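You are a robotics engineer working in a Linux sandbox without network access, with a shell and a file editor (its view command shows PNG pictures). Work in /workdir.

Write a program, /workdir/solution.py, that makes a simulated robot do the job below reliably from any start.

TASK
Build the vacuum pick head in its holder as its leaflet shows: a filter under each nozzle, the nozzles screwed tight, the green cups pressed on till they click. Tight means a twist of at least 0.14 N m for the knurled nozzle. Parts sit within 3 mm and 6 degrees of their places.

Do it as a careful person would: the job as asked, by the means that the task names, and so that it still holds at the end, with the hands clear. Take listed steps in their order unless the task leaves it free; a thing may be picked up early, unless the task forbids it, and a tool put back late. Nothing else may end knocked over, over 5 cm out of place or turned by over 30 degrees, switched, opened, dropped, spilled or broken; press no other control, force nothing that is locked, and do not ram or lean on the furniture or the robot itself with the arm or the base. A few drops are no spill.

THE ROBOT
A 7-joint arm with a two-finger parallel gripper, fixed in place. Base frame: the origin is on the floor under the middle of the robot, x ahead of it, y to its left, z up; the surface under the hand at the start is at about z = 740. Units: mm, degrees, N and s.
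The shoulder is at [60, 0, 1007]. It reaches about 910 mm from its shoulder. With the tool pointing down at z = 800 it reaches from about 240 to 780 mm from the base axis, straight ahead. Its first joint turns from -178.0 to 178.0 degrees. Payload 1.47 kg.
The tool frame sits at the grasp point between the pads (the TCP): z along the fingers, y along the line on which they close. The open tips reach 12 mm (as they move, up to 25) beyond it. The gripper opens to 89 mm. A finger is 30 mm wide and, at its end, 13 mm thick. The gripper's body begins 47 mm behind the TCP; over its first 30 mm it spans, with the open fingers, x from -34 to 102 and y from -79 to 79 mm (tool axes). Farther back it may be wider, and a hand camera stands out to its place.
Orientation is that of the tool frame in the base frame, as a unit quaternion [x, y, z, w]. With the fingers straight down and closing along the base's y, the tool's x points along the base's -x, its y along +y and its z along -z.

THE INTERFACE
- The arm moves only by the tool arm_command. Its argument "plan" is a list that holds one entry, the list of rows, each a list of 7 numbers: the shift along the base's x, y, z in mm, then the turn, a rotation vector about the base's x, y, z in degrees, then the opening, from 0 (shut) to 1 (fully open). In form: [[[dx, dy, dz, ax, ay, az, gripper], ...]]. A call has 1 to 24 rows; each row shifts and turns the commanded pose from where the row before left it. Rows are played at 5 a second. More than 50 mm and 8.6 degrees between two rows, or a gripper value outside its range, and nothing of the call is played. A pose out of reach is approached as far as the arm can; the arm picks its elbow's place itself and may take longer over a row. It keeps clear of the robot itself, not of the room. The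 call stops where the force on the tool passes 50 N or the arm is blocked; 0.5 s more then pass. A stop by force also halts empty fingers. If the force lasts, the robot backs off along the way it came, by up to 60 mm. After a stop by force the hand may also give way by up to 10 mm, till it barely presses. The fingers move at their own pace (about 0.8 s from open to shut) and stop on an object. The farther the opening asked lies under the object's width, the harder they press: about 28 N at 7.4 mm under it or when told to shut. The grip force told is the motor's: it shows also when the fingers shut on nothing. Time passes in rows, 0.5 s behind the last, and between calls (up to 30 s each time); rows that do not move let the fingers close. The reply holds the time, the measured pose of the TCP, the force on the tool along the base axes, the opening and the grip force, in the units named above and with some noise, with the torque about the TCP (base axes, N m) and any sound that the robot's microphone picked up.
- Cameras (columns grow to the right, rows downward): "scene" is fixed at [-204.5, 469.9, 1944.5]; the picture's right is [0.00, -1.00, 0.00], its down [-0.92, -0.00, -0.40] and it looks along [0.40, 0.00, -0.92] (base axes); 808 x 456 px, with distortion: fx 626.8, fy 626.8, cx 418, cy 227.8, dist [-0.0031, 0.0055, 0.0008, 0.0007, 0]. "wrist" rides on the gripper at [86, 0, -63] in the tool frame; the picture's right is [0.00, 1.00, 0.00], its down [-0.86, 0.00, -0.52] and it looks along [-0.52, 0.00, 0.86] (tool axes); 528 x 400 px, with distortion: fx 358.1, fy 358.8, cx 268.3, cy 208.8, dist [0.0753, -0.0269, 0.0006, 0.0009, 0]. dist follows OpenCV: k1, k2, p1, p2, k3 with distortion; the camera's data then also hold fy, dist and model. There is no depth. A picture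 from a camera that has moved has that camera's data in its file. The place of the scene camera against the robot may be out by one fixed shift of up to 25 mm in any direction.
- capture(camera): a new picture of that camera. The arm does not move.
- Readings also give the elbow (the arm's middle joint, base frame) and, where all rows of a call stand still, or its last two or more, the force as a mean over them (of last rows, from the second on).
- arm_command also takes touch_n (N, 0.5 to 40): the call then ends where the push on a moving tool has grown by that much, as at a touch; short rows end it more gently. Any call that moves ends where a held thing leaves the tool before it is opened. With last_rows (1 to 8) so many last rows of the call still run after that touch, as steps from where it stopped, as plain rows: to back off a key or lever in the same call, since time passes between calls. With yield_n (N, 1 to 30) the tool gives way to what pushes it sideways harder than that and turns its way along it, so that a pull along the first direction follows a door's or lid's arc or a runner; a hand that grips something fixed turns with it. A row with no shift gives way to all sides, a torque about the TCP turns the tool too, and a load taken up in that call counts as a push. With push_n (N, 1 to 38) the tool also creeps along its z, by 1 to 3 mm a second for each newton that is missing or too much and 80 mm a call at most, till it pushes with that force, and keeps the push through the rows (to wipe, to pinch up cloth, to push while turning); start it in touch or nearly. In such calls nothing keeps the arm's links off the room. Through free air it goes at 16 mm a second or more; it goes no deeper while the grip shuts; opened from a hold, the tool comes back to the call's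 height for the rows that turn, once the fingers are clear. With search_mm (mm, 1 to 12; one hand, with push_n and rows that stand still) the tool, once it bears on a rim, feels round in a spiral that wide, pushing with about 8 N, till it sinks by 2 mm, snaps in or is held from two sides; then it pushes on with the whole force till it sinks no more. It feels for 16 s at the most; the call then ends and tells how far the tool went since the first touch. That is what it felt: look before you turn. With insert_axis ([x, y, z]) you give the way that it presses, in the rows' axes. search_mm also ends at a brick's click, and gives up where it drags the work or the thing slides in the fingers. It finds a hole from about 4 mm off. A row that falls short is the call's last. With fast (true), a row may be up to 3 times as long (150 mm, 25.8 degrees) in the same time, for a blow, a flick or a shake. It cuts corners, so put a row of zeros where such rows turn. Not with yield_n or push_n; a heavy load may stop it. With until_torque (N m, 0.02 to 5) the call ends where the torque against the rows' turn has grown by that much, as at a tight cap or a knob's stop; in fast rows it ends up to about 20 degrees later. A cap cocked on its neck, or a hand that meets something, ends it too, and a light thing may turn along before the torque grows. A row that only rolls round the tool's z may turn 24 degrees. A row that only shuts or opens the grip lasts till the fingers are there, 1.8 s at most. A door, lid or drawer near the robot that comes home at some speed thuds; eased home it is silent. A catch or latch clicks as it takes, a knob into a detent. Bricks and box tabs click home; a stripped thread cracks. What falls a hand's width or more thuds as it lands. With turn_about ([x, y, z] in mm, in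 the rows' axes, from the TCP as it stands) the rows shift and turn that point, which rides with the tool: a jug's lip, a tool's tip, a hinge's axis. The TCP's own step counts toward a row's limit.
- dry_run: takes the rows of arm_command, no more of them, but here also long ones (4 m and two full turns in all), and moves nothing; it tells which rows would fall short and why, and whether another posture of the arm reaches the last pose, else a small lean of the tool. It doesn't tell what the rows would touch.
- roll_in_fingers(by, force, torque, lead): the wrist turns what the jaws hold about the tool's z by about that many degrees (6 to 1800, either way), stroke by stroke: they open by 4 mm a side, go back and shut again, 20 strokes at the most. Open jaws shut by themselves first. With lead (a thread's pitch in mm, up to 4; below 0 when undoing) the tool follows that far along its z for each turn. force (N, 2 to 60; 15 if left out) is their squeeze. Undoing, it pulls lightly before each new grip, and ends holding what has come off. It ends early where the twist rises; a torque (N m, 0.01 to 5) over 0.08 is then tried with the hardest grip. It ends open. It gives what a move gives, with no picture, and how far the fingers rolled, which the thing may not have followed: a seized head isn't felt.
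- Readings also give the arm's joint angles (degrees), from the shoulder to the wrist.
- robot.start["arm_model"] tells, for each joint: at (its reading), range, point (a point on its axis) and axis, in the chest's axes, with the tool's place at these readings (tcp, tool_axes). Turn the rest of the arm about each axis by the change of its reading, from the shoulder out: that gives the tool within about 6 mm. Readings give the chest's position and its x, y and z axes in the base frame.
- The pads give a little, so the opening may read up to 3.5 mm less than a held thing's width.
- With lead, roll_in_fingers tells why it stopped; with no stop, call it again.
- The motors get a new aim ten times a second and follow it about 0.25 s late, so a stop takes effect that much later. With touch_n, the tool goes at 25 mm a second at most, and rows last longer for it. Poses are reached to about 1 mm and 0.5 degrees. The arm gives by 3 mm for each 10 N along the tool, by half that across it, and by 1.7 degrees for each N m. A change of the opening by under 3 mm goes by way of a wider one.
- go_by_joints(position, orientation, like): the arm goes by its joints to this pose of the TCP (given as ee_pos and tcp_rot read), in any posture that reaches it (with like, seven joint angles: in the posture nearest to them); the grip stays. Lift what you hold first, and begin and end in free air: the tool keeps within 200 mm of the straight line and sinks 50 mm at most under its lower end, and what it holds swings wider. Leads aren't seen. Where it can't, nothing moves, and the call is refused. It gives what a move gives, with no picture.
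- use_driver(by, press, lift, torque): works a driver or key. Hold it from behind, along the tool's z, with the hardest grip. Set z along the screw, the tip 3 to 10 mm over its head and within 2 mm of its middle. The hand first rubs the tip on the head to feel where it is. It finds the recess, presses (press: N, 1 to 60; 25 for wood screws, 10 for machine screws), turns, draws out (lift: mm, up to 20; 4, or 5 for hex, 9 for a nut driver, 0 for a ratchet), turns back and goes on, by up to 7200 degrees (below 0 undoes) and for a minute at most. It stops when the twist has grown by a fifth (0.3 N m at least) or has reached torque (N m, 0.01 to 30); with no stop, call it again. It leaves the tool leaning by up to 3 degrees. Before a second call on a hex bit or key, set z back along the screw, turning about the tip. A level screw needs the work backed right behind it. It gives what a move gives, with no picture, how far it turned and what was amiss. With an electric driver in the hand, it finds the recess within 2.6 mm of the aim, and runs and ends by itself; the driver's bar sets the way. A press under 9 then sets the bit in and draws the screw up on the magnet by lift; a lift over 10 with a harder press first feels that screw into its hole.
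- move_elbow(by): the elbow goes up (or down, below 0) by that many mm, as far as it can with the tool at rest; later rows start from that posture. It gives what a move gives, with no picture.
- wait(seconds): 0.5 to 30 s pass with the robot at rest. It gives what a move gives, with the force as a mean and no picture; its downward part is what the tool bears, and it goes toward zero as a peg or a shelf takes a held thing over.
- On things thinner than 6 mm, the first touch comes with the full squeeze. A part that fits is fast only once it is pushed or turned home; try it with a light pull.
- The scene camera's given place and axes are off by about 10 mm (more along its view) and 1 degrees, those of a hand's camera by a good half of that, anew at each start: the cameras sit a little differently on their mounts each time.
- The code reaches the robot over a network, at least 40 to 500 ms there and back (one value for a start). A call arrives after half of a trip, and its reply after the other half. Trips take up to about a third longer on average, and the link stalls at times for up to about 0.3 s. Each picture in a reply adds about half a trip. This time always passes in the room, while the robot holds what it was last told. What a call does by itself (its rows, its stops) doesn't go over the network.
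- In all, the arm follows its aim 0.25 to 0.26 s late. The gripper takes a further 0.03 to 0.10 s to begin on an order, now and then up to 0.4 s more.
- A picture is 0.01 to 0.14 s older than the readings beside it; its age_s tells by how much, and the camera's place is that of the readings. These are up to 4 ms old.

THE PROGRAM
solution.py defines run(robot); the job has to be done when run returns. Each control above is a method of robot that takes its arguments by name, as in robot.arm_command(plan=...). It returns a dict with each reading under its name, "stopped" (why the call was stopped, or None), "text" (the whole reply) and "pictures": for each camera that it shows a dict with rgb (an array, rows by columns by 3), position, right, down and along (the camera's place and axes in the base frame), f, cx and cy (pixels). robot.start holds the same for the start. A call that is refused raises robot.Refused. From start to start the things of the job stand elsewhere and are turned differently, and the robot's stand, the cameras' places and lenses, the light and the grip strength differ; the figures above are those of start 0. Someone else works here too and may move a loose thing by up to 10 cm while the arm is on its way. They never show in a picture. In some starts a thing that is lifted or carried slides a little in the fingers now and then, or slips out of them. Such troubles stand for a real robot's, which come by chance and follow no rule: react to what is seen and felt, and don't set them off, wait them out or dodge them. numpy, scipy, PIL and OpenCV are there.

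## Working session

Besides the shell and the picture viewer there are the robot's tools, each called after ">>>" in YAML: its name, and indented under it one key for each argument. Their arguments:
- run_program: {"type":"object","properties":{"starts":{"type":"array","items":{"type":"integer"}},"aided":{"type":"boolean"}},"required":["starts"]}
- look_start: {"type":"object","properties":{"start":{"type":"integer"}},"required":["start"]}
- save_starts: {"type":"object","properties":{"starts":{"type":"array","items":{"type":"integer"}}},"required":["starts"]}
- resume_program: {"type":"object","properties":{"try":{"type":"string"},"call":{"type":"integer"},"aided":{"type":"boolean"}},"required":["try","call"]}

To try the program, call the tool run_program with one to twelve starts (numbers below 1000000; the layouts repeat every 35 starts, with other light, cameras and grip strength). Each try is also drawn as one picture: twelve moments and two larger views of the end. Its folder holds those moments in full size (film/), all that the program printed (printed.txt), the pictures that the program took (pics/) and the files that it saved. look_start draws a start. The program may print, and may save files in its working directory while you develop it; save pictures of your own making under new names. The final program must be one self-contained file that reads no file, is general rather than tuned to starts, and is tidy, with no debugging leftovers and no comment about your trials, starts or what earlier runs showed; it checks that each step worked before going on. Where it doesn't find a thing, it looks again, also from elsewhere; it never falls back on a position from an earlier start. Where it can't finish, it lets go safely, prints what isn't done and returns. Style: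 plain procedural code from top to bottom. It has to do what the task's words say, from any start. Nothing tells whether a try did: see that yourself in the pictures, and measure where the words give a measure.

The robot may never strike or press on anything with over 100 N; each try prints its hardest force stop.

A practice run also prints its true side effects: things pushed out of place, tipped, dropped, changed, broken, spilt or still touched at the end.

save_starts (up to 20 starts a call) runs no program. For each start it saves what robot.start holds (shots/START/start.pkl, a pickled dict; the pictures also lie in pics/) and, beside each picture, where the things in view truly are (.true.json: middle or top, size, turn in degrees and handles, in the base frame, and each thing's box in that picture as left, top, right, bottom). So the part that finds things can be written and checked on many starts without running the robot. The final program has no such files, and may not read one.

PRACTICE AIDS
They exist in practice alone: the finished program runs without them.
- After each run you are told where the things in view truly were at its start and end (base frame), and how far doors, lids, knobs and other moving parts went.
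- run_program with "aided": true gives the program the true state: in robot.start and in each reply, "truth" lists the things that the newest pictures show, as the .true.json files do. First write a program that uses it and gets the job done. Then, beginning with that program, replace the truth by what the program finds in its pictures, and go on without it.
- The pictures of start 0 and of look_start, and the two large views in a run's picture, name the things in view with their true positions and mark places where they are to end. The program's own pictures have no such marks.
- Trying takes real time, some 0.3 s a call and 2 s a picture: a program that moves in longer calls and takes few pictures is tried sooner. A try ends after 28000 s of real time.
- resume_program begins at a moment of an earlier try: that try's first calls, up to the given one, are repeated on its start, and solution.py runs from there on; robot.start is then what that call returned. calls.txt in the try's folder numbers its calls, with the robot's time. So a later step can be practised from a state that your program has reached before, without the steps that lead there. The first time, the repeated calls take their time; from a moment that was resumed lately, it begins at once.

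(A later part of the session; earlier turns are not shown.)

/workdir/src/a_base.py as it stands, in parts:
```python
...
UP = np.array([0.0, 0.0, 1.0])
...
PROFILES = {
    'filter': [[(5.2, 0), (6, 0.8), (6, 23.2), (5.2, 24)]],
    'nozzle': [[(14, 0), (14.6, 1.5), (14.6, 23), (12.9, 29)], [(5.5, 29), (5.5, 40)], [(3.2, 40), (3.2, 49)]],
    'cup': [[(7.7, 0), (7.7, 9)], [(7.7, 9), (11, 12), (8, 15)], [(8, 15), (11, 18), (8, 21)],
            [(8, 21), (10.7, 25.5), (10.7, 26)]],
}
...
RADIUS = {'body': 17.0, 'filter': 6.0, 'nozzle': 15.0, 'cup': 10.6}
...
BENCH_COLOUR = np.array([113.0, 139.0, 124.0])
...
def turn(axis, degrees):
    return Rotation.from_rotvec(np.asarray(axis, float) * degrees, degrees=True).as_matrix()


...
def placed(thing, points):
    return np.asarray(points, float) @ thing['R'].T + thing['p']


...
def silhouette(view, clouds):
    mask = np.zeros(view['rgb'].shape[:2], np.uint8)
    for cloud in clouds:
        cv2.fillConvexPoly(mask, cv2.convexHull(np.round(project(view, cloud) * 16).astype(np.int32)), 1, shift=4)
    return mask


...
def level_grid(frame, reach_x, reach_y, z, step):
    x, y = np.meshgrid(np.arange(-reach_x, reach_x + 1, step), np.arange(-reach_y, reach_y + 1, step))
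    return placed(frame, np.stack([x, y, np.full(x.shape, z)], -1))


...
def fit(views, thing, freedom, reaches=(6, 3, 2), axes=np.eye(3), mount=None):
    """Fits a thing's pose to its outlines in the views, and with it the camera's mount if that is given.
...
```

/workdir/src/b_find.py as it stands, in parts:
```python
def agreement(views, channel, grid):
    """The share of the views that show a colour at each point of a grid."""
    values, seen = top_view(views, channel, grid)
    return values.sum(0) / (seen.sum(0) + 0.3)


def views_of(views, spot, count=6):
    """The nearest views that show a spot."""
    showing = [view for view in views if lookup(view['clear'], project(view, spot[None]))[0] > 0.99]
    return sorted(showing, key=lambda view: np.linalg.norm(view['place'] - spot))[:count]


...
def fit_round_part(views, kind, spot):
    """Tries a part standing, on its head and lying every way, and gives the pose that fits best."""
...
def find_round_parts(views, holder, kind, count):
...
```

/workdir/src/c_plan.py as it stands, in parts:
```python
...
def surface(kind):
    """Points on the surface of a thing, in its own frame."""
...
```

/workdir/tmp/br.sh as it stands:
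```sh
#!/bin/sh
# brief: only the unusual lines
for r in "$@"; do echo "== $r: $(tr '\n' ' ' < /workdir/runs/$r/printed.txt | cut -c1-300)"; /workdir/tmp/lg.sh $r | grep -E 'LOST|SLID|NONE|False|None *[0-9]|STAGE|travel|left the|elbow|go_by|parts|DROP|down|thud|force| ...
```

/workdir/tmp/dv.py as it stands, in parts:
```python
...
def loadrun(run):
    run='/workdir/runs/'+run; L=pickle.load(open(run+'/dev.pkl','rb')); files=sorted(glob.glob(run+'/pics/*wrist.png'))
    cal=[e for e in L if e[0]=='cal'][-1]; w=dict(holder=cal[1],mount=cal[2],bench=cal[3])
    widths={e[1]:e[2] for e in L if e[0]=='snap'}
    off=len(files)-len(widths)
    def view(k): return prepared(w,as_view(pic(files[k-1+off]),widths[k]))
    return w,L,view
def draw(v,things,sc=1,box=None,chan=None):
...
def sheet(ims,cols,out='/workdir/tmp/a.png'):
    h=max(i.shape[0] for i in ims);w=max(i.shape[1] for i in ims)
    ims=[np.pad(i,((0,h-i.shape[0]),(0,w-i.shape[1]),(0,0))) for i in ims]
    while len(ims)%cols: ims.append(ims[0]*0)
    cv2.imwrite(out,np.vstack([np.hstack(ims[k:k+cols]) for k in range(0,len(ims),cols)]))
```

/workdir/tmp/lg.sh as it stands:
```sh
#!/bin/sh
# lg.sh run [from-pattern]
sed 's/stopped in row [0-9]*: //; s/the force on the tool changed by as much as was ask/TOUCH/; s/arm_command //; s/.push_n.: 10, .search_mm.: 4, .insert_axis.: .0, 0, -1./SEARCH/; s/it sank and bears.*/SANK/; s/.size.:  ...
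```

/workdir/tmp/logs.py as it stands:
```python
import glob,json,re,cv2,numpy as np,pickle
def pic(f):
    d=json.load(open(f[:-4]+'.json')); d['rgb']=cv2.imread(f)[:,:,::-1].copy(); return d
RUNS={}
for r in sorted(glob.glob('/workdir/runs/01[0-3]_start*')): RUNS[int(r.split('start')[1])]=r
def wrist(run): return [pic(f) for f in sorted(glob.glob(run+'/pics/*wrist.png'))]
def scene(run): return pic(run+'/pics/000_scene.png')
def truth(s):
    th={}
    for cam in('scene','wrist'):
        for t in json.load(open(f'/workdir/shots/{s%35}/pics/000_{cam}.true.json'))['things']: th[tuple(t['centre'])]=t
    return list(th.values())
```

>>> run_program:
  starts: [35,36,37,38,39,40,41,42,43,44,45,46]

```text
start 35: the program ran to its end; ended at 905 s after 338 calls; force stops 0; side effects: none; picture: runs/019_start35/film.png
truly, at the start (base frame, mm): pick head body middle [338.0, 554.0, 769.0], turned 28.0 degrees; bronze filter middle [177.0, 493.0, 752.0], turned 95.0 degrees; bronze filter middle [314.0, 670.0, 752.0], turned -174.0 degrees; bronze filter middle [79.0, 463.0, 752.0], turned -160.0 degrees; knurled nozzle middle [217.0, 421.0, 764.0], turned -98.0 degrees; suction cup middle [306.0, 317.0, 753.0], turned 79.0 degrees; knurled nozzle middle [152.0, 534.0, 764.0], turned -14.0 degrees; suction cup middle [207.0, 347.0, 753.0], turned 164.0 degrees; knurled nozzle middle [463.0, 511.0, 764.0], turned -110.0 degrees; suction cup middle [356.0, 424.0, 763.0], turned -150.0 degrees
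truly, at the end (base frame, mm): pick head body middle [287.0, 499.0, 779.0], turned 135.0 degrees; knurled nozzle middle [247.0, 538.0, 823.0], turned -57.0 degrees; suction cup middle [247.0, 538.0, 851.0], turned 116.0 degrees; knurled nozzle middle [326.0, 459.0, 823.0], turned -86.0 degrees; suction cup middle [287.0, 499.0, 851.0], turned 160.0 degrees; knurled nozzle middle [287.0, 499.0, 823.0], turned -135.0 degrees; suction cup middle [326.0, 459.0, 851.0], turned -6.0 degrees; pick head leaflet middle [480.0, 692.0, 873.0], turned -45.0 degrees
The pick head is built.

start 36: the program ran to its end; ended at 802 s after 316 calls; force stops 0; side effects: none; picture: runs/019_start36/film.png
truly, at the start (base frame, mm): pick head body middle [662.0, 264.0, 769.0], turned -50.0 degrees; bronze filter middle [484.0, 496.0, 752.0], turned 177.0 degrees; bronze filter middle [533.0, 441.0, 752.0], turned 23.0 degrees; bronze filter middle [330.0, 203.0, 752.0], turned -30.0 degrees; knurled nozzle middle [669.0, 157.0, 764.0], turned 8.0 degrees; suction cup middle [530.0, 95.0, 753.0], turned 49.0 degrees; knurled nozzle middle [578.0, 349.0, 764.0], turned -27.0 degrees; suction cup middle [408.0, 130.0, 753.0], turned 0.0 degrees; knurled nozzle middle [450.0, 201.0, 764.0], turned -71.0 degrees; suction cup middle [790.0, 166.0, 753.0], turned -5.0 degrees
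truly, at the end (base frame, mm): pick head body middle [534.0, 251.0, 779.0], turned -45.0 degrees; knurled nozzle middle [574.0, 211.0, 823.0], turned -7.0 degrees; suction cup middle [495.0, 290.0, 851.0], turned 44.0 degrees; knurled nozzle middle [534.0, 251.0, 823.0], turned -33.0 degrees; suction cup middle [534.0, 251.0, 851.0], turned 7.0 degrees; knurled nozzle middle [495.0, 290.0, 823.0], turned -72.0 degrees; suction cup middle [574.0, 211.0, 851.0], turned -19.0 degrees; pick head leaflet middle [727.0, 444.0, 873.0], turned -45.0 degrees
The pick head is built.

start 37: the program ran to its end; ended at 738 s after 276 calls; force stops 0; side effects: none; picture: runs/019_start37/film.png
truly, at the start (base frame, mm): pick head body middle [282.0, 302.0, 769.0], turned -25.0 degrees; bronze filter middle [496.0, 288.0, 752.0], turned -132.0 degrees; bronze filter middle [460.0, 512.0, 752.0], turned -44.0 degrees; bronze filter middle [372.0, 532.0, 752.0], turned -145.0 degrees; knurled nozzle middle [503.0, 475.0, 764.0], turned -47.0 degrees; suction cup middle [627.0, 361.0, 753.0], turned 146.0 degrees; knurled nozzle middle [659.0, 293.0, 764.0], turned -172.0 degrees; suction cup middle [427.0, 133.0, 753.0], turned -4.0 degrees; knurled nozzle middle [408.0, 193.0, 764.0], turned -76.0 degrees; suction cup middle [371.0, 223.0, 753.0], turned -55.0 degrees
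truly, at the end (base frame, mm): pick head body middle [392.0, 393.0, 779.0], turned 135.0 degrees; knurled nozzle middle [352.0, 432.0, 823.0], turned -143.0 degrees; suction cup middle [432.0, 353.0, 851.0], turned -10.0 degrees; knurled nozzle middle [392.0, 393.0, 823.0], turned -156.0 degrees; suction cup middle [392.0, 393.0, 851.0], turned 30.0 degrees; knurled nozzle middle [432.0, 353.0, 823.0], turned -61.0 degrees; suction cup middle [352.0, 432.0, 851.0], turned -10.0 degrees; pick head leaflet middle [586.0, 586.0, 873.0], turned -45.0 degrees
The pick head is built.

start 38: the program ran to its end; ended at 1167 s after 439 calls; force stops 0; side effects: none; picture: runs/019_start38/film.png
truly, at the start (base frame, mm): pick head body middle [392.0, 381.0, 769.0], turned 138.0 degrees; bronze filter middle [180.0, 484.0, 752.0], turned -169.0 degrees; bronze filter middle [113.0, 644.0, 752.0], turned -124.0 degrees; bronze filter middle [373.0, 671.0, 752.0], turned -48.0 degrees; knurled nozzle middle [267.0, 445.0, 764.0], turned -22.0 degrees; suction cup middle [223.0, 533.0, 753.0], turned 92.0 degrees; knurled nozzle middle [320.0, 480.0, 764.0], turned 160.0 degrees; suction cup middle [516.0, 435.0, 753.0], turned 16.0 degrees; knurled nozzle middle [479.0, 227.0, 764.0], turned 28.0 degrees; suction cup middle [646.0, 382.0, 753.0], turned -127.0 degrees
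truly, at the end (base frame, mm): pick head body middle [392.0, 534.0, 779.0], turned 135.0 degrees; knurled nozzle middle [352.0, 574.0, 823.0], turned 3.0 degrees; suction cup middle [392.0, 534.0, 851.0], turned 77.0 degrees; knurled nozzle middle [432.0, 495.0, 823.0], turned 165.0 degrees; suction cup middle [352.0, 574.0, 851.0], turned 61.0 degrees; knurled nozzle middle [392.0, 534.0, 823.0], turned 51.0 degrees; suction cup middle [432.0, 495.0, 851.0], turned -33.0 degrees; pick head leaflet middle [544.0, 726.0, 873.0], turned -45.0 degrees
The pick head is built.

start 39: the program ran to its end; ended at 815 s after 293 calls; force stops 0; side effects: none; picture: runs/019_start39/film.png
truly, at the start (base frame, mm): pick head body middle [376.0, -217.0, 769.0], turned -95.0 degrees; bronze filter middle [694.0, -146.0, 752.0], turned -139.0 degrees; bronze filter middle [475.0, -314.0, 752.0], turned -170.0 degrees; bronze filter middle [605.0, -230.0, 752.0], turned -1.0 degrees; knurled nozzle middle [464.0, -81.0, 764.0], turned -136.0 degrees; suction cup middle [571.0, -292.0, 753.0], turned -7.0 degrees; knurled nozzle middle [419.0, -467.0, 764.0], turned -31.0 degrees; suction cup middle [543.0, -329.0, 753.0], turned 45.0 degrees; knurled nozzle middle [278.0, -295.0, 764.0], turned -73.0 degrees; suction cup middle [286.0, -143.0, 753.0], turned 144.0 degrees
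truly, at the end (base frame, mm): pick head body middle [464.0, -251.0, 779.0], turned 45.0 degrees; knurled nozzle middle [424.0, -290.0, 823.0], turned -119.0 degrees; suction cup middle [424.0, -290.0, 851.0], turned -2.0 degrees; knurled nozzle middle [503.0, -211.0, 823.0], turned 65.0 degrees; suction cup middle [503.0, -211.0, 851.0], turned 22.0 degrees; knurled nozzle middle [464.0, -251.0, 823.0], turned -57.0 degrees; suction cup middle [464.0, -251.0, 851.0], turned 139.0 degrees; pick head leaflet middle [645.0, -440.0, 873.0], turned -134.0 degrees
The pick head is built.

start 40: the program ran to its end; ended at 690 s after 265 calls; force stops 0; side effects: none; picture: runs/019_start40/film.png
truly, at the start (base frame, mm): pick head body middle [273.0, 449.0, 769.0], turned -168.0 degrees; bronze filter middle [409.0, 301.0, 752.0], turned -151.0 degrees; bronze filter middle [492.0, 475.0, 752.0], turned 79.0 degrees; bronze filter middle [141.0, 604.0, 752.0], turned 148.0 degrees; knurled nozzle middle [459.0, 583.0, 764.0], turned 22.0 degrees; suction cup middle [542.0, 485.0, 753.0], turned -84.0 degrees; knurled nozzle middle [620.0, 423.0, 764.0], turned -67.0 degrees; suction cup middle [473.0, 320.0, 753.0], turned 175.0 degrees; knurled nozzle middle [689.0, 398.0, 764.0], turned -3.0 degrees; suction cup middle [536.0, 403.0, 753.0], turned -164.0 degrees
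truly, at the end (base frame, mm): pick head body middle [393.0, 463.0, 779.0], turned -45.0 degrees; knurled nozzle middle [433.0, 424.0, 823.0], turned 29.0 degrees; suction cup middle [353.0, 502.0, 851.0], turned -80.0 degrees; knurled nozzle middle [393.0, 463.0, 823.0], turned -20.0 degrees; suction cup middle [393.0, 463.0, 851.0], turned -169.0 degrees; knurled nozzle middle [353.0, 502.0, 823.0], turned 64.0 degrees; suction cup middle [433.0, 424.0, 851.0], turned 172.0 degrees; pick head leaflet middle [575.0, 665.0, 873.0], turned -45.0 degrees
The pick head is built.

start 41: the program ran to its end; ended at 685 s after 245 calls; force stops 0; side effects: none; picture: runs/019_start41/film.png
truly, at the start (base frame, mm): pick head body middle [251.0, 439.0, 769.0], turned -54.0 degrees; bronze filter middle [117.0, 624.0, 752.0], turned 74.0 degrees; bronze filter middle [137.0, 483.0, 752.0], turned 39.0 degrees; bronze filter middle [520.0, 474.0, 752.0], turned 134.0 degrees; knurled nozzle middle [358.0, 360.0, 764.0], turned -126.0 degrees; suction cup middle [492.0, 391.0, 753.0], turned -60.0 degrees; knurled nozzle middle [411.0, 340.0, 764.0], turned 40.0 degrees; suction cup middle [561.0, 281.0, 753.0], turned -155.0 degrees; knurled nozzle middle [383.0, 254.0, 764.0], turned -135.0 degrees; suction cup middle [619.0, 416.0, 753.0], turned -3.0 degrees
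truly, at the end (base frame, mm): pick head body middle [357.0, 499.0, 779.0], turned -45.0 degrees; knurled nozzle middle [317.0, 538.0, 823.0], turned -51.0 degrees; suction cup middle [397.0, 459.0, 851.0], turned -95.0 degrees; knurled nozzle middle [397.0, 459.0, 823.0], turned 96.0 degrees; suction cup middle [357.0, 499.0, 851.0], turned -131.0 degrees; knurled nozzle middle [357.0, 499.0, 823.0], turned -120.0 degrees; suction cup middle [317.0, 538.0, 851.0], turned 63.0 degrees; pick head leaflet middle [558.0, 661.0, 873.0], turned -45.0 degrees
The pick head is built.

start 42: the program ran to its end; ended at 903 s after 402 calls; force stops 0; side effects: air hose3 b was pushed out of place; picture: runs/019_start42/film.png
truly, at the start (base frame, mm): pick head body middle [490.0, 463.0, 769.0], turned 141.0 degrees; bronze filter middle [332.0, 274.0, 752.0], turned -49.0 degrees; bronze filter middle [208.0, 387.0, 752.0], turned 86.0 degrees; bronze filter middle [258.0, 327.0, 752.0], turned -89.0 degrees; knurled nozzle middle [481.0, 150.0, 764.0], turned 147.0 degrees; suction cup middle [614.0, 338.0, 753.0], turned 95.0 degrees; knurled nozzle middle [358.0, 304.0, 764.0], turned 53.0 degrees; suction cup middle [562.0, 187.0, 753.0], turned 52.0 degrees; knurled nozzle middle [691.0, 245.0, 764.0], turned 41.0 degrees; suction cup middle [565.0, 69.0, 753.0], turned -78.0 degrees
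truly, at the end (base frame, mm): pick head body middle [463.0, 321.0, 779.0], turned 135.0 degrees; bronze filter middle [464.0, 321.0, 810.0], turned -64.0 degrees; bronze filter middle [208.0, 387.0, 752.0], turned 86.0 degrees; bronze filter middle [424.0, 361.0, 810.0], turned -103.0 degrees; knurled nozzle middle [481.0, 150.0, 764.0], turned 147.0 degrees; suction cup middle [614.0, 338.0, 753.0], turned 95.0 degrees; knurled nozzle middle [358.0, 304.0, 764.0], turned 53.0 degrees; suction cup middle [562.0, 187.0, 753.0], turned 52.0 degrees; knurled nozzle middle [691.0, 245.0, 764.0], turned 41.0 degrees; suction cup middle [565.0, 69.0, 753.0], turned -78.0 degrees; yellow hose plug middle [277.0, 523.0, 747.0], turned -61.0 degrees; blue hose plug middle [105.0, 569.0, 747.0], turned 45.0 degrees; yellow hose plug middle [77.0, 540.0, 747.0], turned 45.0 degrees; blue hose plug middle [48.0, 512.0, 747.0], turned 45.0 degrees; pick head leaflet middle [657.0, 515.0, 873.0], turned -45.0 degrees
Not done, still to be fitted: 1 x filter, 3 x nozzle, 3 x cup

start 43: the program ran to its end; ended at 697 s after 265 calls; force stops 0; side effects: none; picture: runs/019_start43/film.png
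truly, at the start (base frame, mm): pick head body middle [347.0, 391.0, 769.0], turned 28.0 degrees; bronze filter middle [395.0, 720.0, 752.0], turned -56.0 degrees; bronze filter middle [187.0, 670.0, 752.0], turned 74.0 degrees; bronze filter middle [243.0, 432.0, 752.0], turned 131.0 degrees; knurled nozzle middle [178.0, 586.0, 764.0], turned -84.0 degrees; suction cup middle [291.0, 525.0, 753.0], turned -20.0 degrees; knurled nozzle middle [438.0, 298.0, 764.0], turned -20.0 degrees; suction cup middle [667.0, 413.0, 753.0], turned 142.0 degrees; knurled nozzle middle [532.0, 434.0, 764.0], turned 6.0 degrees; suction cup middle [490.0, 399.0, 753.0], turned 136.0 degrees
truly, at the end (base frame, mm): pick head body middle [393.0, 534.0, 779.0], turned 135.0 degrees; knurled nozzle middle [353.0, 573.0, 823.0], turned -63.0 degrees; suction cup middle [353.0, 573.0, 851.0], turned 10.0 degrees; knurled nozzle middle [393.0, 534.0, 823.0], turned -12.0 degrees; suction cup middle [433.0, 494.0, 851.0], turned -172.0 degrees; knurled nozzle middle [433.0, 494.0, 823.0], turned 63.0 degrees; suction cup middle [393.0, 534.0, 851.0], turned 152.0 degrees; pick head leaflet middle [560.0, 742.0, 873.0], turned -43.0 degrees
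The pick head is built.

start 44: the program ran to its end; ended at 729 s after 264 calls; force stops 0; side effects: none; picture: runs/019_start44/film.png
truly, at the start (base frame, mm): pick head body middle [294.0, 454.0, 769.0], turned -49.0 degrees; bronze filter middle [206.0, 523.0, 752.0], turned 170.0 degrees; bronze filter middle [234.0, 796.0, 752.0], turned 67.0 degrees; bronze filter middle [555.0, 517.0, 752.0], turned -123.0 degrees; knurled nozzle middle [384.0, 372.0, 764.0], turned 49.0 degrees; suction cup middle [452.0, 327.0, 753.0], turned 14.0 degrees; knurled nozzle middle [403.0, 295.0, 764.0], turned -88.0 degrees; suction cup middle [524.0, 258.0, 753.0], turned -76.0 degrees; knurled nozzle middle [567.0, 467.0, 764.0], turned -149.0 degrees; suction cup middle [498.0, 560.0, 753.0], turned 156.0 degrees
truly, at the end (base frame, mm): pick head body middle [393.0, 534.0, 779.0], turned -45.0 degrees; knurled nozzle middle [353.0, 574.0, 823.0], turned 95.0 degrees; suction cup middle [353.0, 574.0, 851.0], turned 58.0 degrees; knurled nozzle middle [393.0, 534.0, 823.0], turned -72.0 degrees; suction cup middle [393.0, 534.0, 851.0], turned -49.0 degrees; knurled nozzle middle [432.0, 495.0, 823.0], turned -94.0 degrees; suction cup middle [432.0, 495.0, 851.0], turned -109.0 degrees; pick head leaflet middle [537.0, 756.0, 873.0], turned -46.0 degrees
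The pick head is built.

start 45: the program ran to its end; ended at 779 s after 259 calls; force stops 0; side effects: none; picture: runs/019_start45/film.png
truly, at the start (base frame, mm): pick head body middle [544.0, 21.0, 769.0], turned 126.0 degrees; bronze filter middle [395.0, 247.0, 752.0], turned -168.0 degrees; bronze filter middle [594.0, 301.0, 752.0], turned -46.0 degrees; bronze filter middle [590.0, 403.0, 752.0], turned 100.0 degrees; knurled nozzle middle [648.0, 245.0, 764.0], turned 49.0 degrees; suction cup middle [673.0, 195.0, 753.0], turned 31.0 degrees; knurled nozzle middle [337.0, 219.0, 764.0], turned -51.0 degrees; suction cup middle [455.0, 125.0, 753.0], turned 66.0 degrees; knurled nozzle middle [618.0, 334.0, 764.0], turned -43.0 degrees; suction cup middle [670.0, 150.0, 753.0], turned -17.0 degrees; pick head leaflet middle [727.0, 444.0, 873.0], turned -45.0 degrees
truly, at the end (base frame, mm): pick head body middle [534.0, 251.0, 779.0], turned 135.0 degrees; knurled nozzle middle [573.0, 212.0, 823.0], turned -17.0 degrees; suction cup middle [494.0, 291.0, 851.0], turned 85.0 degrees; knurled nozzle middle [534.0, 251.0, 823.0], turned -67.0 degrees; suction cup middle [534.0, 251.0, 851.0], turned 72.0 degrees; knurled nozzle middle [494.0, 291.0, 823.0], turned -69.0 degrees; suction cup middle [573.0, 212.0, 851.0], turned -158.0 degrees; pick head leaflet middle [727.0, 444.0, 873.0], turned -45.0 degrees
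The pick head is built.

start 46: the program ran to its end; ended at 731 s after 275 calls; force stops 0; side effects: none; picture: runs/019_start46/film.png
truly, at the start (base frame, mm): pick head body middle [411.0, 363.0, 769.0], turned -80.0 degrees; bronze filter middle [518.0, 550.0, 752.0], turned 41.0 degrees; bronze filter middle [288.0, 512.0, 752.0], turned -106.0 degrees; bronze filter middle [105.0, 617.0, 752.0], turned 127.0 degrees; knurled nozzle middle [220.0, 512.0, 764.0], turned 65.0 degrees; suction cup middle [413.0, 495.0, 763.0], turned -169.0 degrees; knurled nozzle middle [291.0, 436.0, 764.0], turned 17.0 degrees; suction cup middle [258.0, 471.0, 753.0], turned -129.0 degrees; knurled nozzle middle [639.0, 552.0, 764.0], turned -74.0 degrees; suction cup middle [386.0, 665.0, 753.0], turned 99.0 degrees; blue hose plug middle [-58.0, 760.0, 747.0], turned 45.0 degrees; yellow hose plug middle [-29.0, 788.0, 747.0], turned 45.0 degrees
truly, at the end (base frame, mm): pick head body middle [357.0, 569.0, 779.0], turned -45.0 degrees; knurled nozzle middle [318.0, 609.0, 823.0], turned 73.0 degrees; suction cup middle [397.0, 530.0, 851.0], turned -53.0 degrees; knurled nozzle middle [357.0, 569.0, 823.0], turned -17.0 degrees; suction cup middle [357.0, 569.0, 851.0], turned -133.0 degrees; knurled nozzle middle [397.0, 530.0, 823.0], turned -18.0 degrees; suction cup middle [318.0, 609.0, 851.0], turned 94.0 degrees; pick head leaflet middle [471.0, 791.0, 873.0], turned -46.0 degrees
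The pick head is built.
```

```bash
cd /workdir && tmp/br.sh 019_start42 | cut -c1-140; tmp/br.sh 019_start35 019_start36 019_start37 019_start38 019_start39 019_start40 019_start41 019_start43 019_start44 019_start45 019_start46 | grep -v 'go_by\|elbow\|p14\] parts\|sits [a-z]* 3 False' | cut -c1-120
```

```text
== 019_start42: Not done, still to be fitted: 1 x filter, 3 x nozzle, 3 x cup 
[36 p14] parts b[491 463 740] f[332 273 740] f[121 606 747]az-0.0 f[259 326 740] n[358 303 740] n[481 149 740] n[692 244 740] c[614 338 740]
[90 p26] plan filter c42 t-40 [ 1.7 0. 36.2] ['51', '40'] STAGE
[94 p26] move_elbow {'by': 150} t 183.9 [170. 554. 802.2] F [-0.4, 0.4, 0.0] w 21.8 None ['out of reach, approached as far as the arm can: r
[107 p28] down filter True [189.2 534.5 741.9] [62 49 -5 74 35 85 41]
[118 p31] held [-0.1 0. 41.5] SLID [ 8.3 -0.1 -9.1] 11.4 0.67
[124 p31] put filter False [-0.3 -1.9 1.6]
[129 p31] down filter True [252.9 509.1 740.4] [ 76 23 -7 110 4 47 32]
[132 p32] seen filter [252.1 509.1 740.5] LOST 0.00
[132 p32] pick None 21.7 [ 71 23 -2 109 1 48 4]
[158 p43] parts f[265 518 746]az0.0 n[481 149 740] n[692 244 740] c[615 338 740] c[562 187 740] c[565 68 740]
[164 p46] sits filter 3 False [ 0.2 -0.3 -7. ] 0.25
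[164 p46] plan filter c48 t-40 [ 1.7 0. 36.2] ['50', '40'] STAGE
[180 p48] down filter True [252.9 509.1 741.9] [ 79 51 13 68 -38 93 -36]
[183 p49] seen filter [252.3 508.5 740.5] LOST 0.03
[183 p49] pick None 21.7 [ 57 23 14 110 -7 48 9]
[209 p60] parts f[252 509 755] n[481 149 740] n[692 244 740] c[615 338 740] c[562 187 740] c[565 68 740]
[216 p63] sits filter 3 False [ 0.2 -0.5 -11.5] 0.35
[230 p66] put filter False [ 0.4 2.2 11.3]
[235 p66] down filter True [252.9 509.1 740.4] [ 60 22 10 109 -5 49 38]
[238 p67] seen filter [253.6 508.8 740.5] LOST 0.25
[238 p67] pick None 21.6 [ 56 24 15 110 -8 48 10]
[264 p78] parts f[251 508 755] n[481 149 740] n[692 244 740] c[615 338 740] c[562 187 740] c[565 68 740]
[270 p81] sits filter 3 False [ 0.1 -0.4 -12.7] 0.42
[283 p84] put filter False [ 1.6 -0. 11.7]
[288 p84] down filter True [252.9 509.1 740.4] [ 57 22 13 109 -6 50 39]
[291 p85] seen filter [252.3 509.6 740.5] LOST 0.19
[291 p85] pick None 21.5 [ 54 24 18 109 -10 48 12]
[317 p96] parts f[249 508 755] n[481 149 740] n[692 244 740] c[614 338 740] c[562 187 740] c[565 68 740]
[324 p99] sits filter 3 False [ -0.1 -0.3 -12.6] 0.43
[338 p102] put filter False [ 1.1 0.2 11.3]
[343 p102] down filter True [252.9 509.1 740.4] [ 56 22 15 109 -8 50 40]
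[346 p103] seen filter [254.3 509.5 740.5] LOST 0.09
[346 p103] pick None 21.4 [ 51 24 20 109 -11 48 12]
[373 p114] parts f[253 509 755] n[481 149 740] n[692 244 740] c[614 338 740] c[562 187 740] c[565 68 740]
[379 p117] sits filter 3 False [ 0.2 -0.5 -13.1] 0.41
[395 p120] put filter False [ 0.9 0.4 11.9]
[400 p120] down filter True [252.9 509.1 740.4] [ 53 23 17 109 -8 49 40]
== 019_start35: The pick head is built. 
[145 p38] seen nozzle [217.1 421.7 740. ] LOST 0.00
[145 p38] pick None 40.0 [ 83 8 -13 132 3 40 -12]
[176 p49] parts n[180 501 740] c[207 347 740] c[306 318 740] c[357 426 750]
[207 p56] plan nozzle NONE 0
[240 p67] parts n[152 534 740] c[306 318 740] c[207 347 740] c[357 426 750]
== 019_start36: The pick head is built. 
[159 p38] seen nozzle [449.7 201.7 739.7] LOST 0.00
[159 p38] pick None 40.0 [ 44 7 -17 134 3 39 25]
[192 p49] parts n[494 129 740] n[669 158 740] c[530 96 740] c[791 167 740] c[408 131 740]
== 019_start37: The pick head is built. 
== 019_start38: The pick head is built. 
[119 p28] {} t 239.7 [411.4 545.5 873.4] F [1.0, 0.1, 1.5] w 0.0 the held thing left the tool; the commanded pose is [] 
[119 p28] travel the held thing left the tool; the command [429.4 490.7 872.3] [411.1 546.5 874. ] [49.8 32.6 9.1 91.1 -
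[119 p28] put filter False [-18.3 56.2 33.7]
[152 p39] parts f[364 631 746]az-0.0 n[266 445 739] n[319 481 739] n[478 227 739] c[516 436 739] c[223 533 739] c[646 38
[161 p42] plan filter c62 t-80 [-3.2 0. 23.1] ['9', '10'] STAGE
[175 p44] down filter True [370.5 391.4 745.5] [ 56 13 -1 128 -14 34 66]
[175 p44] plan filter c39 t-40 [ 1.7 0. 36.2] ['50', '40'] STAGE
[191 p46] down filter True [365.9 385.1 740.9] [36 52 2 69 19 94 28]
[195 p47] seen filter [365.8 385. 739.4] LOST 0.14
[195 p47] pick None 21.5 [ 44 14 7 122 -2 44 -2]
[229 p58] parts f[356 384 745]az0.0 n[266 445 739] n[319 481 739] n[478 227 739] c[516 436 739] c[223 533 739] c[646 383
[237 p61] plan filter c55 t-90 [-3. 0. 23.] ['5', '0'] STAGE
[252 p63] down filter True [364.2 385.1 745.5] [ 50 16 1 123 -1 41 52]
[252 p63] plan filter c39 t-40 [ 1.7 0. 36.2] ['50', '40'] STAGE
[269 p65] down filter True [365.9 385.1 740.9] [36 52 3 68 18 95 29]
== 019_start39: The pick head is built. 
== 019_start40: The pick head is built. 
== 019_start41: The pick head is built. 
== 019_start43: The pick head is built. 
[231 p55] held [ 1.1 0. 34.3] SLID [-0. -0. -2.] 0.0 0.99
== 019_start44: The pick head is built. 
== 019_start45: The pick head is built. 
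[221 p56] plan cup c69 t-130 [ 5.2 0. 11.1] ['50', '40'] STAGE
[236 p58] down cup True [571.7 59.6 759.7] [-3 43 -9 86 35 84 35]
== 019_start46: The pick head is built. 
[166 p40] held [-0.9 0. 33.9] SLID [-0. 0. 2.] 0.0 1.00
```

```bash
cd /workdir/tmp && cat > r1.py <<'EOF'
from dv import *
import re,os
def surveys(run):
    out=[]
    for l in open(f'/workdir/runs/{run}/dev.txt'):
        m=re.match(r'\[\d+ p(\d+)\] parts',l)
        if m: k=int(m.group(1)); out.append(list(range(1,12)) if k==14 else list(range(k-10,k+1)))
    return out
def tint(vs,part):
    c=[]
    for v in vs:
        m=cv2.erode(silhouette(v,[placed(part,surface(part['kind']))]),np.ones((3,3)))>0
        m&=v['is_filter']>0.5
        if m.sum()>5: c.append(np.median(v['rgb'][m]*(BENCH_COLOUR/w['bench']),0))
    return np.median(c,0) if c else np.zeros(3)
if __name__=='__main__':
  for run in sorted(os.listdir('/workdir/runs')):
    if run[:3] not in sys.argv[1:]: continue
    w,L,view=loadrun(run); h=w['holder']; vs=[view(k) for k in surveys(run)[0]]
    alone=stands_alone
    out=run[-8:]
    fs=find_round_parts(vs,h,'filter',9)
    for p in fs:
        r,g,b=tint(views_of(vs,p['p']),p); out+=' | %s %.2f r%.0f h%.2f'%('UP' if abs(p['R'][2,2])>.9 else 'ly %s'%((p['p']-h['p'])@h['R'])[:2].round(),p['score'],r,(r-g)/(r-b))
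    for y in (-41,-118):
        p=dict(kind='filter',p=placed(h,[-448,y,7]),R=h['R']@turn([0,1,0],90)); near=views_of(vs,p['p'])
        r,g,b=tint(near,p); out+=' | PLUG%d r%.0f h%.2f'%(len(near),r,(r-g)/(r-b+1e-9))
    print(out,flush=True)
EOF
(python3 r1.py 017 018 > o1.txt &); python3 r1.py 019; sleep 20; cat o1.txt
```

```text
_start35 | UP 0.98 r142 h0.31 | UP 1.00 r102 h0.29 | UP 1.00 r65 h0.19 | PLUG2 r191 h0.24 | PLUG1 r180 h0.22
_start36 | UP 0.98 r140 h0.30 | UP 0.98 r85 h0.25 | UP 0.99 r66 h0.18 | PLUG2 r170 h0.22 | PLUG1 r162 h0.21
_start37 | UP 0.99 r119 h0.23 | UP 1.00 r133 h0.28 | UP 1.00 r145 h0.29 | PLUG2 r162 h0.19 | PLUG2 r162 h0.18
_start38 | UP 1.00 r144 h0.31 | UP 1.00 r89 h0.22 | UP 1.00 r76 h0.24 | PLUG2 r197 h0.25 | PLUG1 r195 h0.23
_start39 | UP 0.98 r132 h0.32 | UP 0.98 r140 h0.31 | UP 0.97 r100 h0.26 | PLUG2 r176 h0.23 | PLUG1 r164 h0.22
_start40 | UP 0.99 r122 h0.31 | UP 1.00 r80 h0.29 | UP 0.97 r75 h0.27 | PLUG2 r219 h0.26 | PLUG1 r223 h0.25
_start41 | UP 0.97 r152 h0.32 | UP 1.00 r74 h0.22 | UP 1.00 r82 h0.22 | PLUG2 r191 h0.24 | PLUG1 r189 h0.23
_start42 | UP 0.99 r90 h0.26 | ly [-444.  -41.] 0.84 r199 h0.24 | UP 1.00 r82 h0.25 | UP 0.99 r82 h0.24 | PLUG1 r202 h0.23 | PLUG0 r0 h0.00
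_start43 | UP 1.00 r89 h0.26 | UP 1.00 r70 h0.21 | UP 0.99 r102 h0.23 | PLUG1 r184 h0.24 | PLUG1 r179 h0.21
_start44 | UP 0.98 r142 h0.32 | UP 0.99 r129 h0.29 | UP 0.87 r95 h0.28 | PLUG2 r199 h0.25 | PLUG1 r194 h0.24
_start45 | UP 1.00 r117 h0.30 | UP 0.97 r147 h0.35 | UP 1.00 r95 h0.30 | PLUG2 r190 h0.24 | PLUG1 r187 h0.24
_start46 | UP 1.00 r121 h0.34 | UP 0.98 r148 h0.32 | UP 1.00 r88 h0.28 | PLUG2 r194 h0.27 | PLUG1 r188 h0.24
_start10 | UP 1.00 r103 h0.32 | UP 0.98 r130 h0.34 | UP 1.00 r130 h0.34 | PLUG2 r200 h0.26 | PLUG2 r188 h0.26
_start11 | UP 1.00 r101 h0.30 | UP 0.94 r150 h0.32 | UP 1.00 r90 h0.25 | PLUG2 r184 h0.24 | PLUG1 r185 h0.22
_start15 | UP 1.00 r91 h0.30 | UP 1.00 r72 h0.23 | UP 1.00 r66 h0.21 | PLUG2 r204 h0.25 | PLUG1 r195 h0.22
_start24 | UP 0.99 r139 h0.32 | UP 1.00 r128 h0.31 | UP 1.00 r105 h0.32 | PLUG2 r202 h0.25 | PLUG1 r194 h0.24
_start26 | UP 1.00 r113 h0.30 | UP 0.98 r101 h0.28 | UP 0.98 r72 h0.22 | PLUG2 r168 h0.23 | PLUG1 r164 h0.21
_start27 | UP 0.99 r131 h0.31 | UP 0.99 r109 h0.28 | UP 1.00 r73 h0.23 | PLUG2 r193 h0.25 | PLUG1 r190 h0.23
_start32 | UP 0.97 r158 h0.33 | UP 0.98 r134 h0.32 | UP 0.99 r88 h0.26 | PLUG1 r195 h0.24 | PLUG0 r0 h0.00
7_start5 | UP 0.98 r144 h0.29 | UP 1.00 r84 h0.27 | UP 0.99 r89 h0.24 | PLUG2 r190 h0.24 | PLUG1 r188 h0.24
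8_start1 | UP 1.00 r126 h0.27 | UP 1.00 r97 h0.23 | UP 1.00 r80 h0.22 | PLUG2 r164 h0.20 | PLUG1 r165 h0.19
_start13 | UP 1.00 r134 h0.30 | UP 1.00 r134 h0.31 | UP 0.99 r133 h0.34 | PLUG2 r200 h0.23 | PLUG1 r195 h0.22
_start25 | UP 0.98 r158 h0.38 | UP 1.00 r106 h0.34 | UP 0.99 r90 h0.35 | PLUG1 r200 h0.29 | PLUG0 r0 h0.00
_start28 | UP 1.00 r131 h0.30 | UP 1.00 r86 h0.24 | UP 1.00 r89 h0.28 | PLUG2 r177 h0.22 | PLUG2 r173 h0.23
_start29 | UP 0.98 r99 h0.29 | UP 0.97 r135 h0.31 | UP 1.00 r88 h0.25 | PLUG1 r178 h0.24 | PLUG1 r173 h0.24
_start30 | UP 1.00 r112 h0.28 | UP 1.00 r130 h0.27 | UP 0.98 r86 h0.23 | PLUG2 r182 h0.24 | PLUG2 r174 h0.22
_start34 | UP 0.98 r139 h0.30 | UP 0.99 r140 h0.29 | UP 1.00 r77 h0.26 | PLUG1 r199 h0.25 | PLUG0 r0 h0.00
8_start4 | UP 0.95 r145 h0.32 | UP 0.96 r158 h0.32 | UP 0.99 r112 h0.31 | PLUG2 r209 h0.26 | PLUG1 r212 h0.24
```

```bash
cd /workdir/tmp && cat > r2.py <<'EOF'
from r1 import *
ims=[]
for run,n,spot in(('019_start42',1,[358,304,740]),('019_start35',1,[152,534,740])):
    w,L,view=loadrun(run); h=w['holder']; vs=[view(k) for k in surveys(run)[n]]
    spot=np.array(spot,float)
    for z in(10,22):
        g=level_grid(dict(h,p=np.append(spot[:2],h['p'][2])),60,60,z,2)
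        ground=np.maximum(agreement(vs,'is_bench',g),agreement(vs,'is_holder',g))
        a=cv2.GaussianBlur(agreement(vs,'is_nozzle',g),(0,0),15/4); print(run,z,a[25:36,25:36].max(),cv2.blur(ground,(41,41))[30,30])
    near=views_of(vs,spot+22*UP); p=fit_round_part(near,'nozzle',spot+22*UP); print(p['p'],p['score'],p['R'][2,2])
    p=fit_round_part(near,'nozzle',spot+10*UP); print(p['p'],p['score'],p['R'][2,2])
    print([(q['p'],q['score']) for q in find_round_parts(vs,h,'nozzle',9)])
    ims+=[draw(v,[p],2,(spot+20*UP,60)) for v in near]
sheet(ims,6)
EOF
python3 r2.py
```

```text
019_start42 10 0.8522223 0.74608326
019_start42 22 0.726744 0.7445358
[358.1  303.12 740.14] 0.8256302521008403 0.9999999985235661
[358.1  303.12 740.13] 0.8235294117647058 0.9999999984887515
[(array([481.12, 148.94, 740.12]), np.float64(0.9017632241813602)), (array([691.78, 244.22, 740.23]), np.float64(0.8788598574821853))]
019_start35 10 0.88025105 0.6551945
019_start35 22 0.8252199 0.65437156
[151.76 534.12 739.35] 0.8279816513761468 0.9999999992755949
[151.75 534.11 739.33] 0.8279816513761468 0.999999999244864
[(array([179.87, 501.46, 739.51]), np.float64(0.8135245901639344))]
```

View /workdir/tmp/a.png

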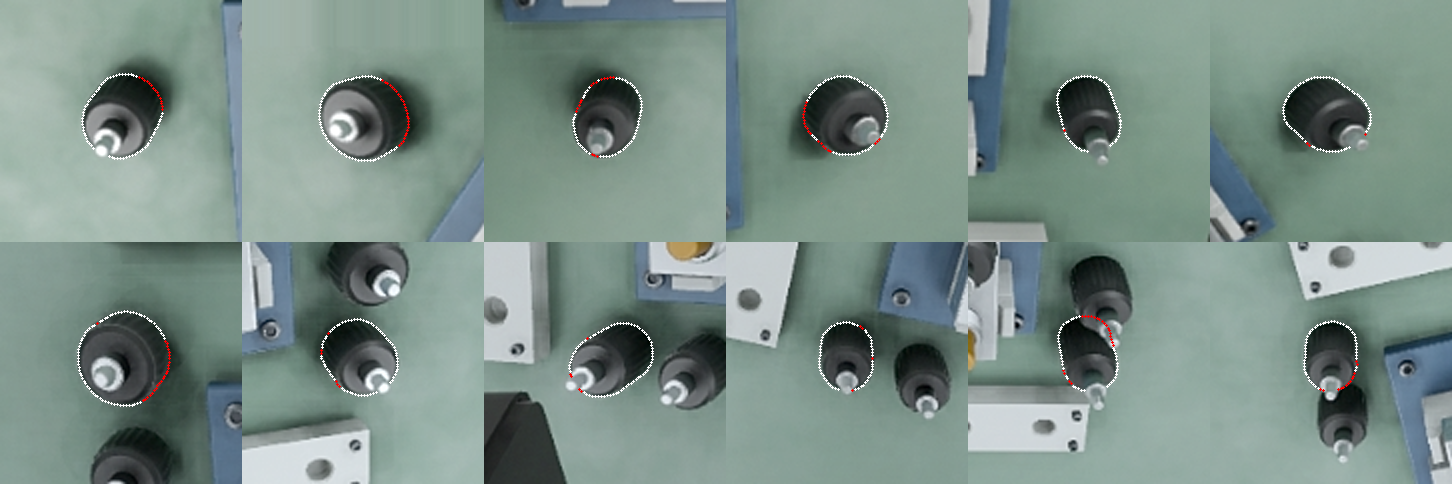

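```bash
cd /workdir/tmp && cat > r2.py <<'EOF'
from r1 import *
import dv
ims=[]
for run,n in(('019_start42',1),('019_start35',1)):
    w,L,view=loadrun(run); holder=h=w['holder']; views=[view(k) for k in surveys(run)[n]]; kind='nozzle'
    grids = np.array([level_grid(holder, 480, 340, z, 2) for z in (10, 22)])
    ground = np.maximum(agreement(views, 'is_bench', grids[0]), agreement(views, 'is_holder', grids[0]))
    on_bench = cv2.blur(ground, (41, 41)) > 0.25
    votes = np.array([cv2.GaussianBlur(agreement(views, 'is_' + kind, grid), (0, 0), RADIUS[kind] / 4) * on_bench for grid in grids])
    ims.append(cv2.cvtColor((np.vstack([votes.max(0)[::-1],ground[::-1]])*255).astype(np.uint8),cv2.COLOR_GRAY2BGR))
    out=''
    for _ in range(22):
        spot = grids.reshape(-1, 3)[votes.argmax()]; out+=' %s%.2f'%(((spot-h['p'])@h['R'])[:2].round(),votes.max())
        votes[np.linalg.norm(grids[..., :2] - spot[:2], axis=3) < RADIUS[kind] + 8] = 0
    print(out)
sheet(ims,2)
EOF
python3 r2.py
```

```text
 [-66. -82.]0.85 [ 130. -106.]0.84 [212. 108.]0.81 [-450.  258.]0.77 [-450.  282.]0.76 [-448.  306.]0.75 [-438.  238.]0.75 [-122. -216.]0.67 [  58. -212.]0.63 [-426.  218.]0.62 [342. 164.]0.56 [346. 140.]0.55 [-430.  270.]0.54 [ 204. -212.]0.51 [ 180. -212.]0.48 [-180. -224.]0.47 [338. 118.]0.46 [  82. -210.]0.46 [  32. -218.]0.45 [-146. -222.]0.44 [338. 188.]0.44 [234. 116.]0.44
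 [-112.  -64.]0.88 [-78. -68.]0.85 [-462.  254.]0.76 [-442.  242.]0.75 [-458.  278.]0.74 [ 348. -132.]0.73 [-438.  266.]0.72 [-456.  302.]0.70 [-436.  290.]0.68 [ 348. -156.]0.60 [ 172. -224.]0.60 [-456.  326.]0.58 [-134.  -72.]0.57 [  74. -224.]0.57 [-436.  314.]0.57 [-430.  222.]0.57 [  50. -222.]0.54 [-94. -48.]0.50 [ 340. -110.]0.49 [ 200. -210.]0.46 [330. 260.]0.44 [-180. -222.]0.43
```

View /workdir/tmp/a.png

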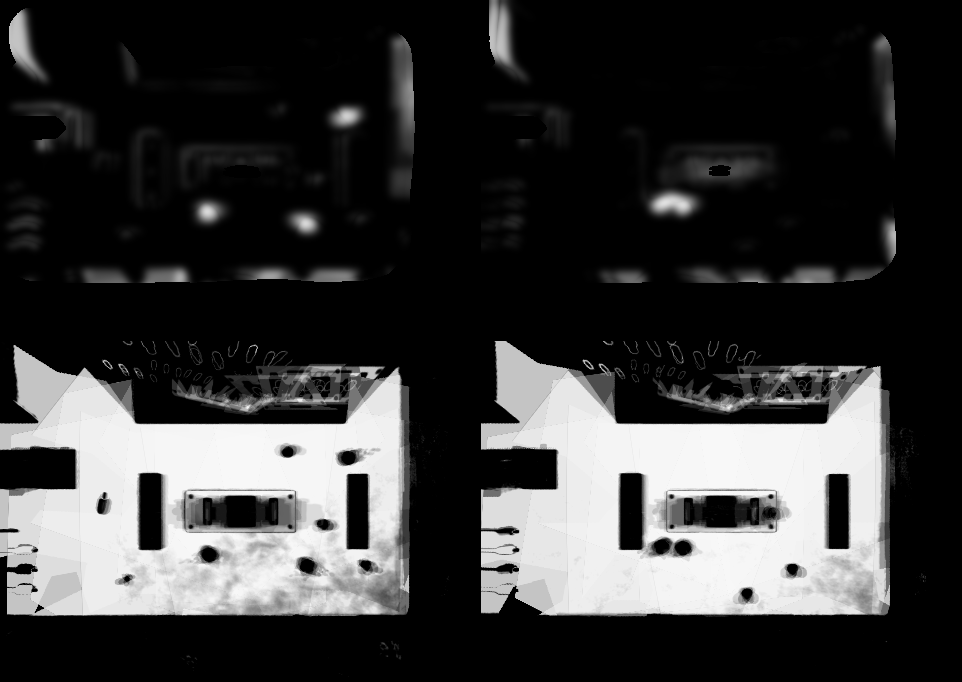

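```bash
cd /workdir/tmp && cat > r2.py <<'EOF'
from r1 import *
rng=np.random.default_rng(0)
opts=[(6,4,3,2),(10,6,4,2),(12,8,5,3,2),(10,10,6,4,3,2),(8,8,8,5,3,2)]
res={}
for run in('019_start42','019_start35','019_start44','019_start46','017_start5'):
    w,L,view=loadrun(run); h=w['holder']; vs=[view(k) for k in surveys(run)[0]]
    for kind in PROFILES:
        for p in find_round_parts(vs,h,kind,3):
            if p['R'][2,2]<.9: continue
            near=views_of(vs,p['p'])
            for off in(4,7,10):
                a=rng.uniform(0,7); d=np.array([off*np.cos(a),off*np.sin(a),rng.choice([-1,11])])
                for o in opts:
                    q=fit(near,dict(p,p=p['p']+d),[5,5,5,.02,.02,.02],o)
                    res.setdefault((kind,o),[]).append(np.linalg.norm(q['p']-p['p'])<1.5)
for k,v in res.items(): print(k,np.array(v).reshape(-1,3).mean(0))
EOF
python3 r2.py
```

```text
('filter', (6, 4, 3, 2)) [0.93 0.79 0.79]
('filter', (10, 6, 4, 2)) [1.   0.86 0.93]
('filter', (12, 8, 5, 3, 2)) [1.   0.93 0.93]
('filter', (10, 10, 6, 4, 3, 2)) [1.   0.93 0.93]
('filter', (8, 8, 8, 5, 3, 2)) [1.   1.   0.93]
('nozzle', (6, 4, 3, 2)) [1.  1.  0.8]
('nozzle', (10, 6, 4, 2)) [1. 1. 1.]
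('nozzle', (12, 8, 5, 3, 2)) [1. 1. 1.]
('nozzle', (10, 10, 6, 4, 3, 2)) [1. 1. 1.]
('nozzle', (8, 8, 8, 5, 3, 2)) [1. 1. 1.]
('cup', (6, 4, 3, 2)) [1.   0.93 0.67]
('cup', (10, 6, 4, 2)) [1. 1. 1.]
('cup', (12, 8, 5, 3, 2)) [1. 1. 1.]
('cup', (10, 10, 6, 4, 3, 2)) [1. 1. 1.]
('cup', (8, 8, 8, 5, 3, 2)) [1. 1. 1.]
```

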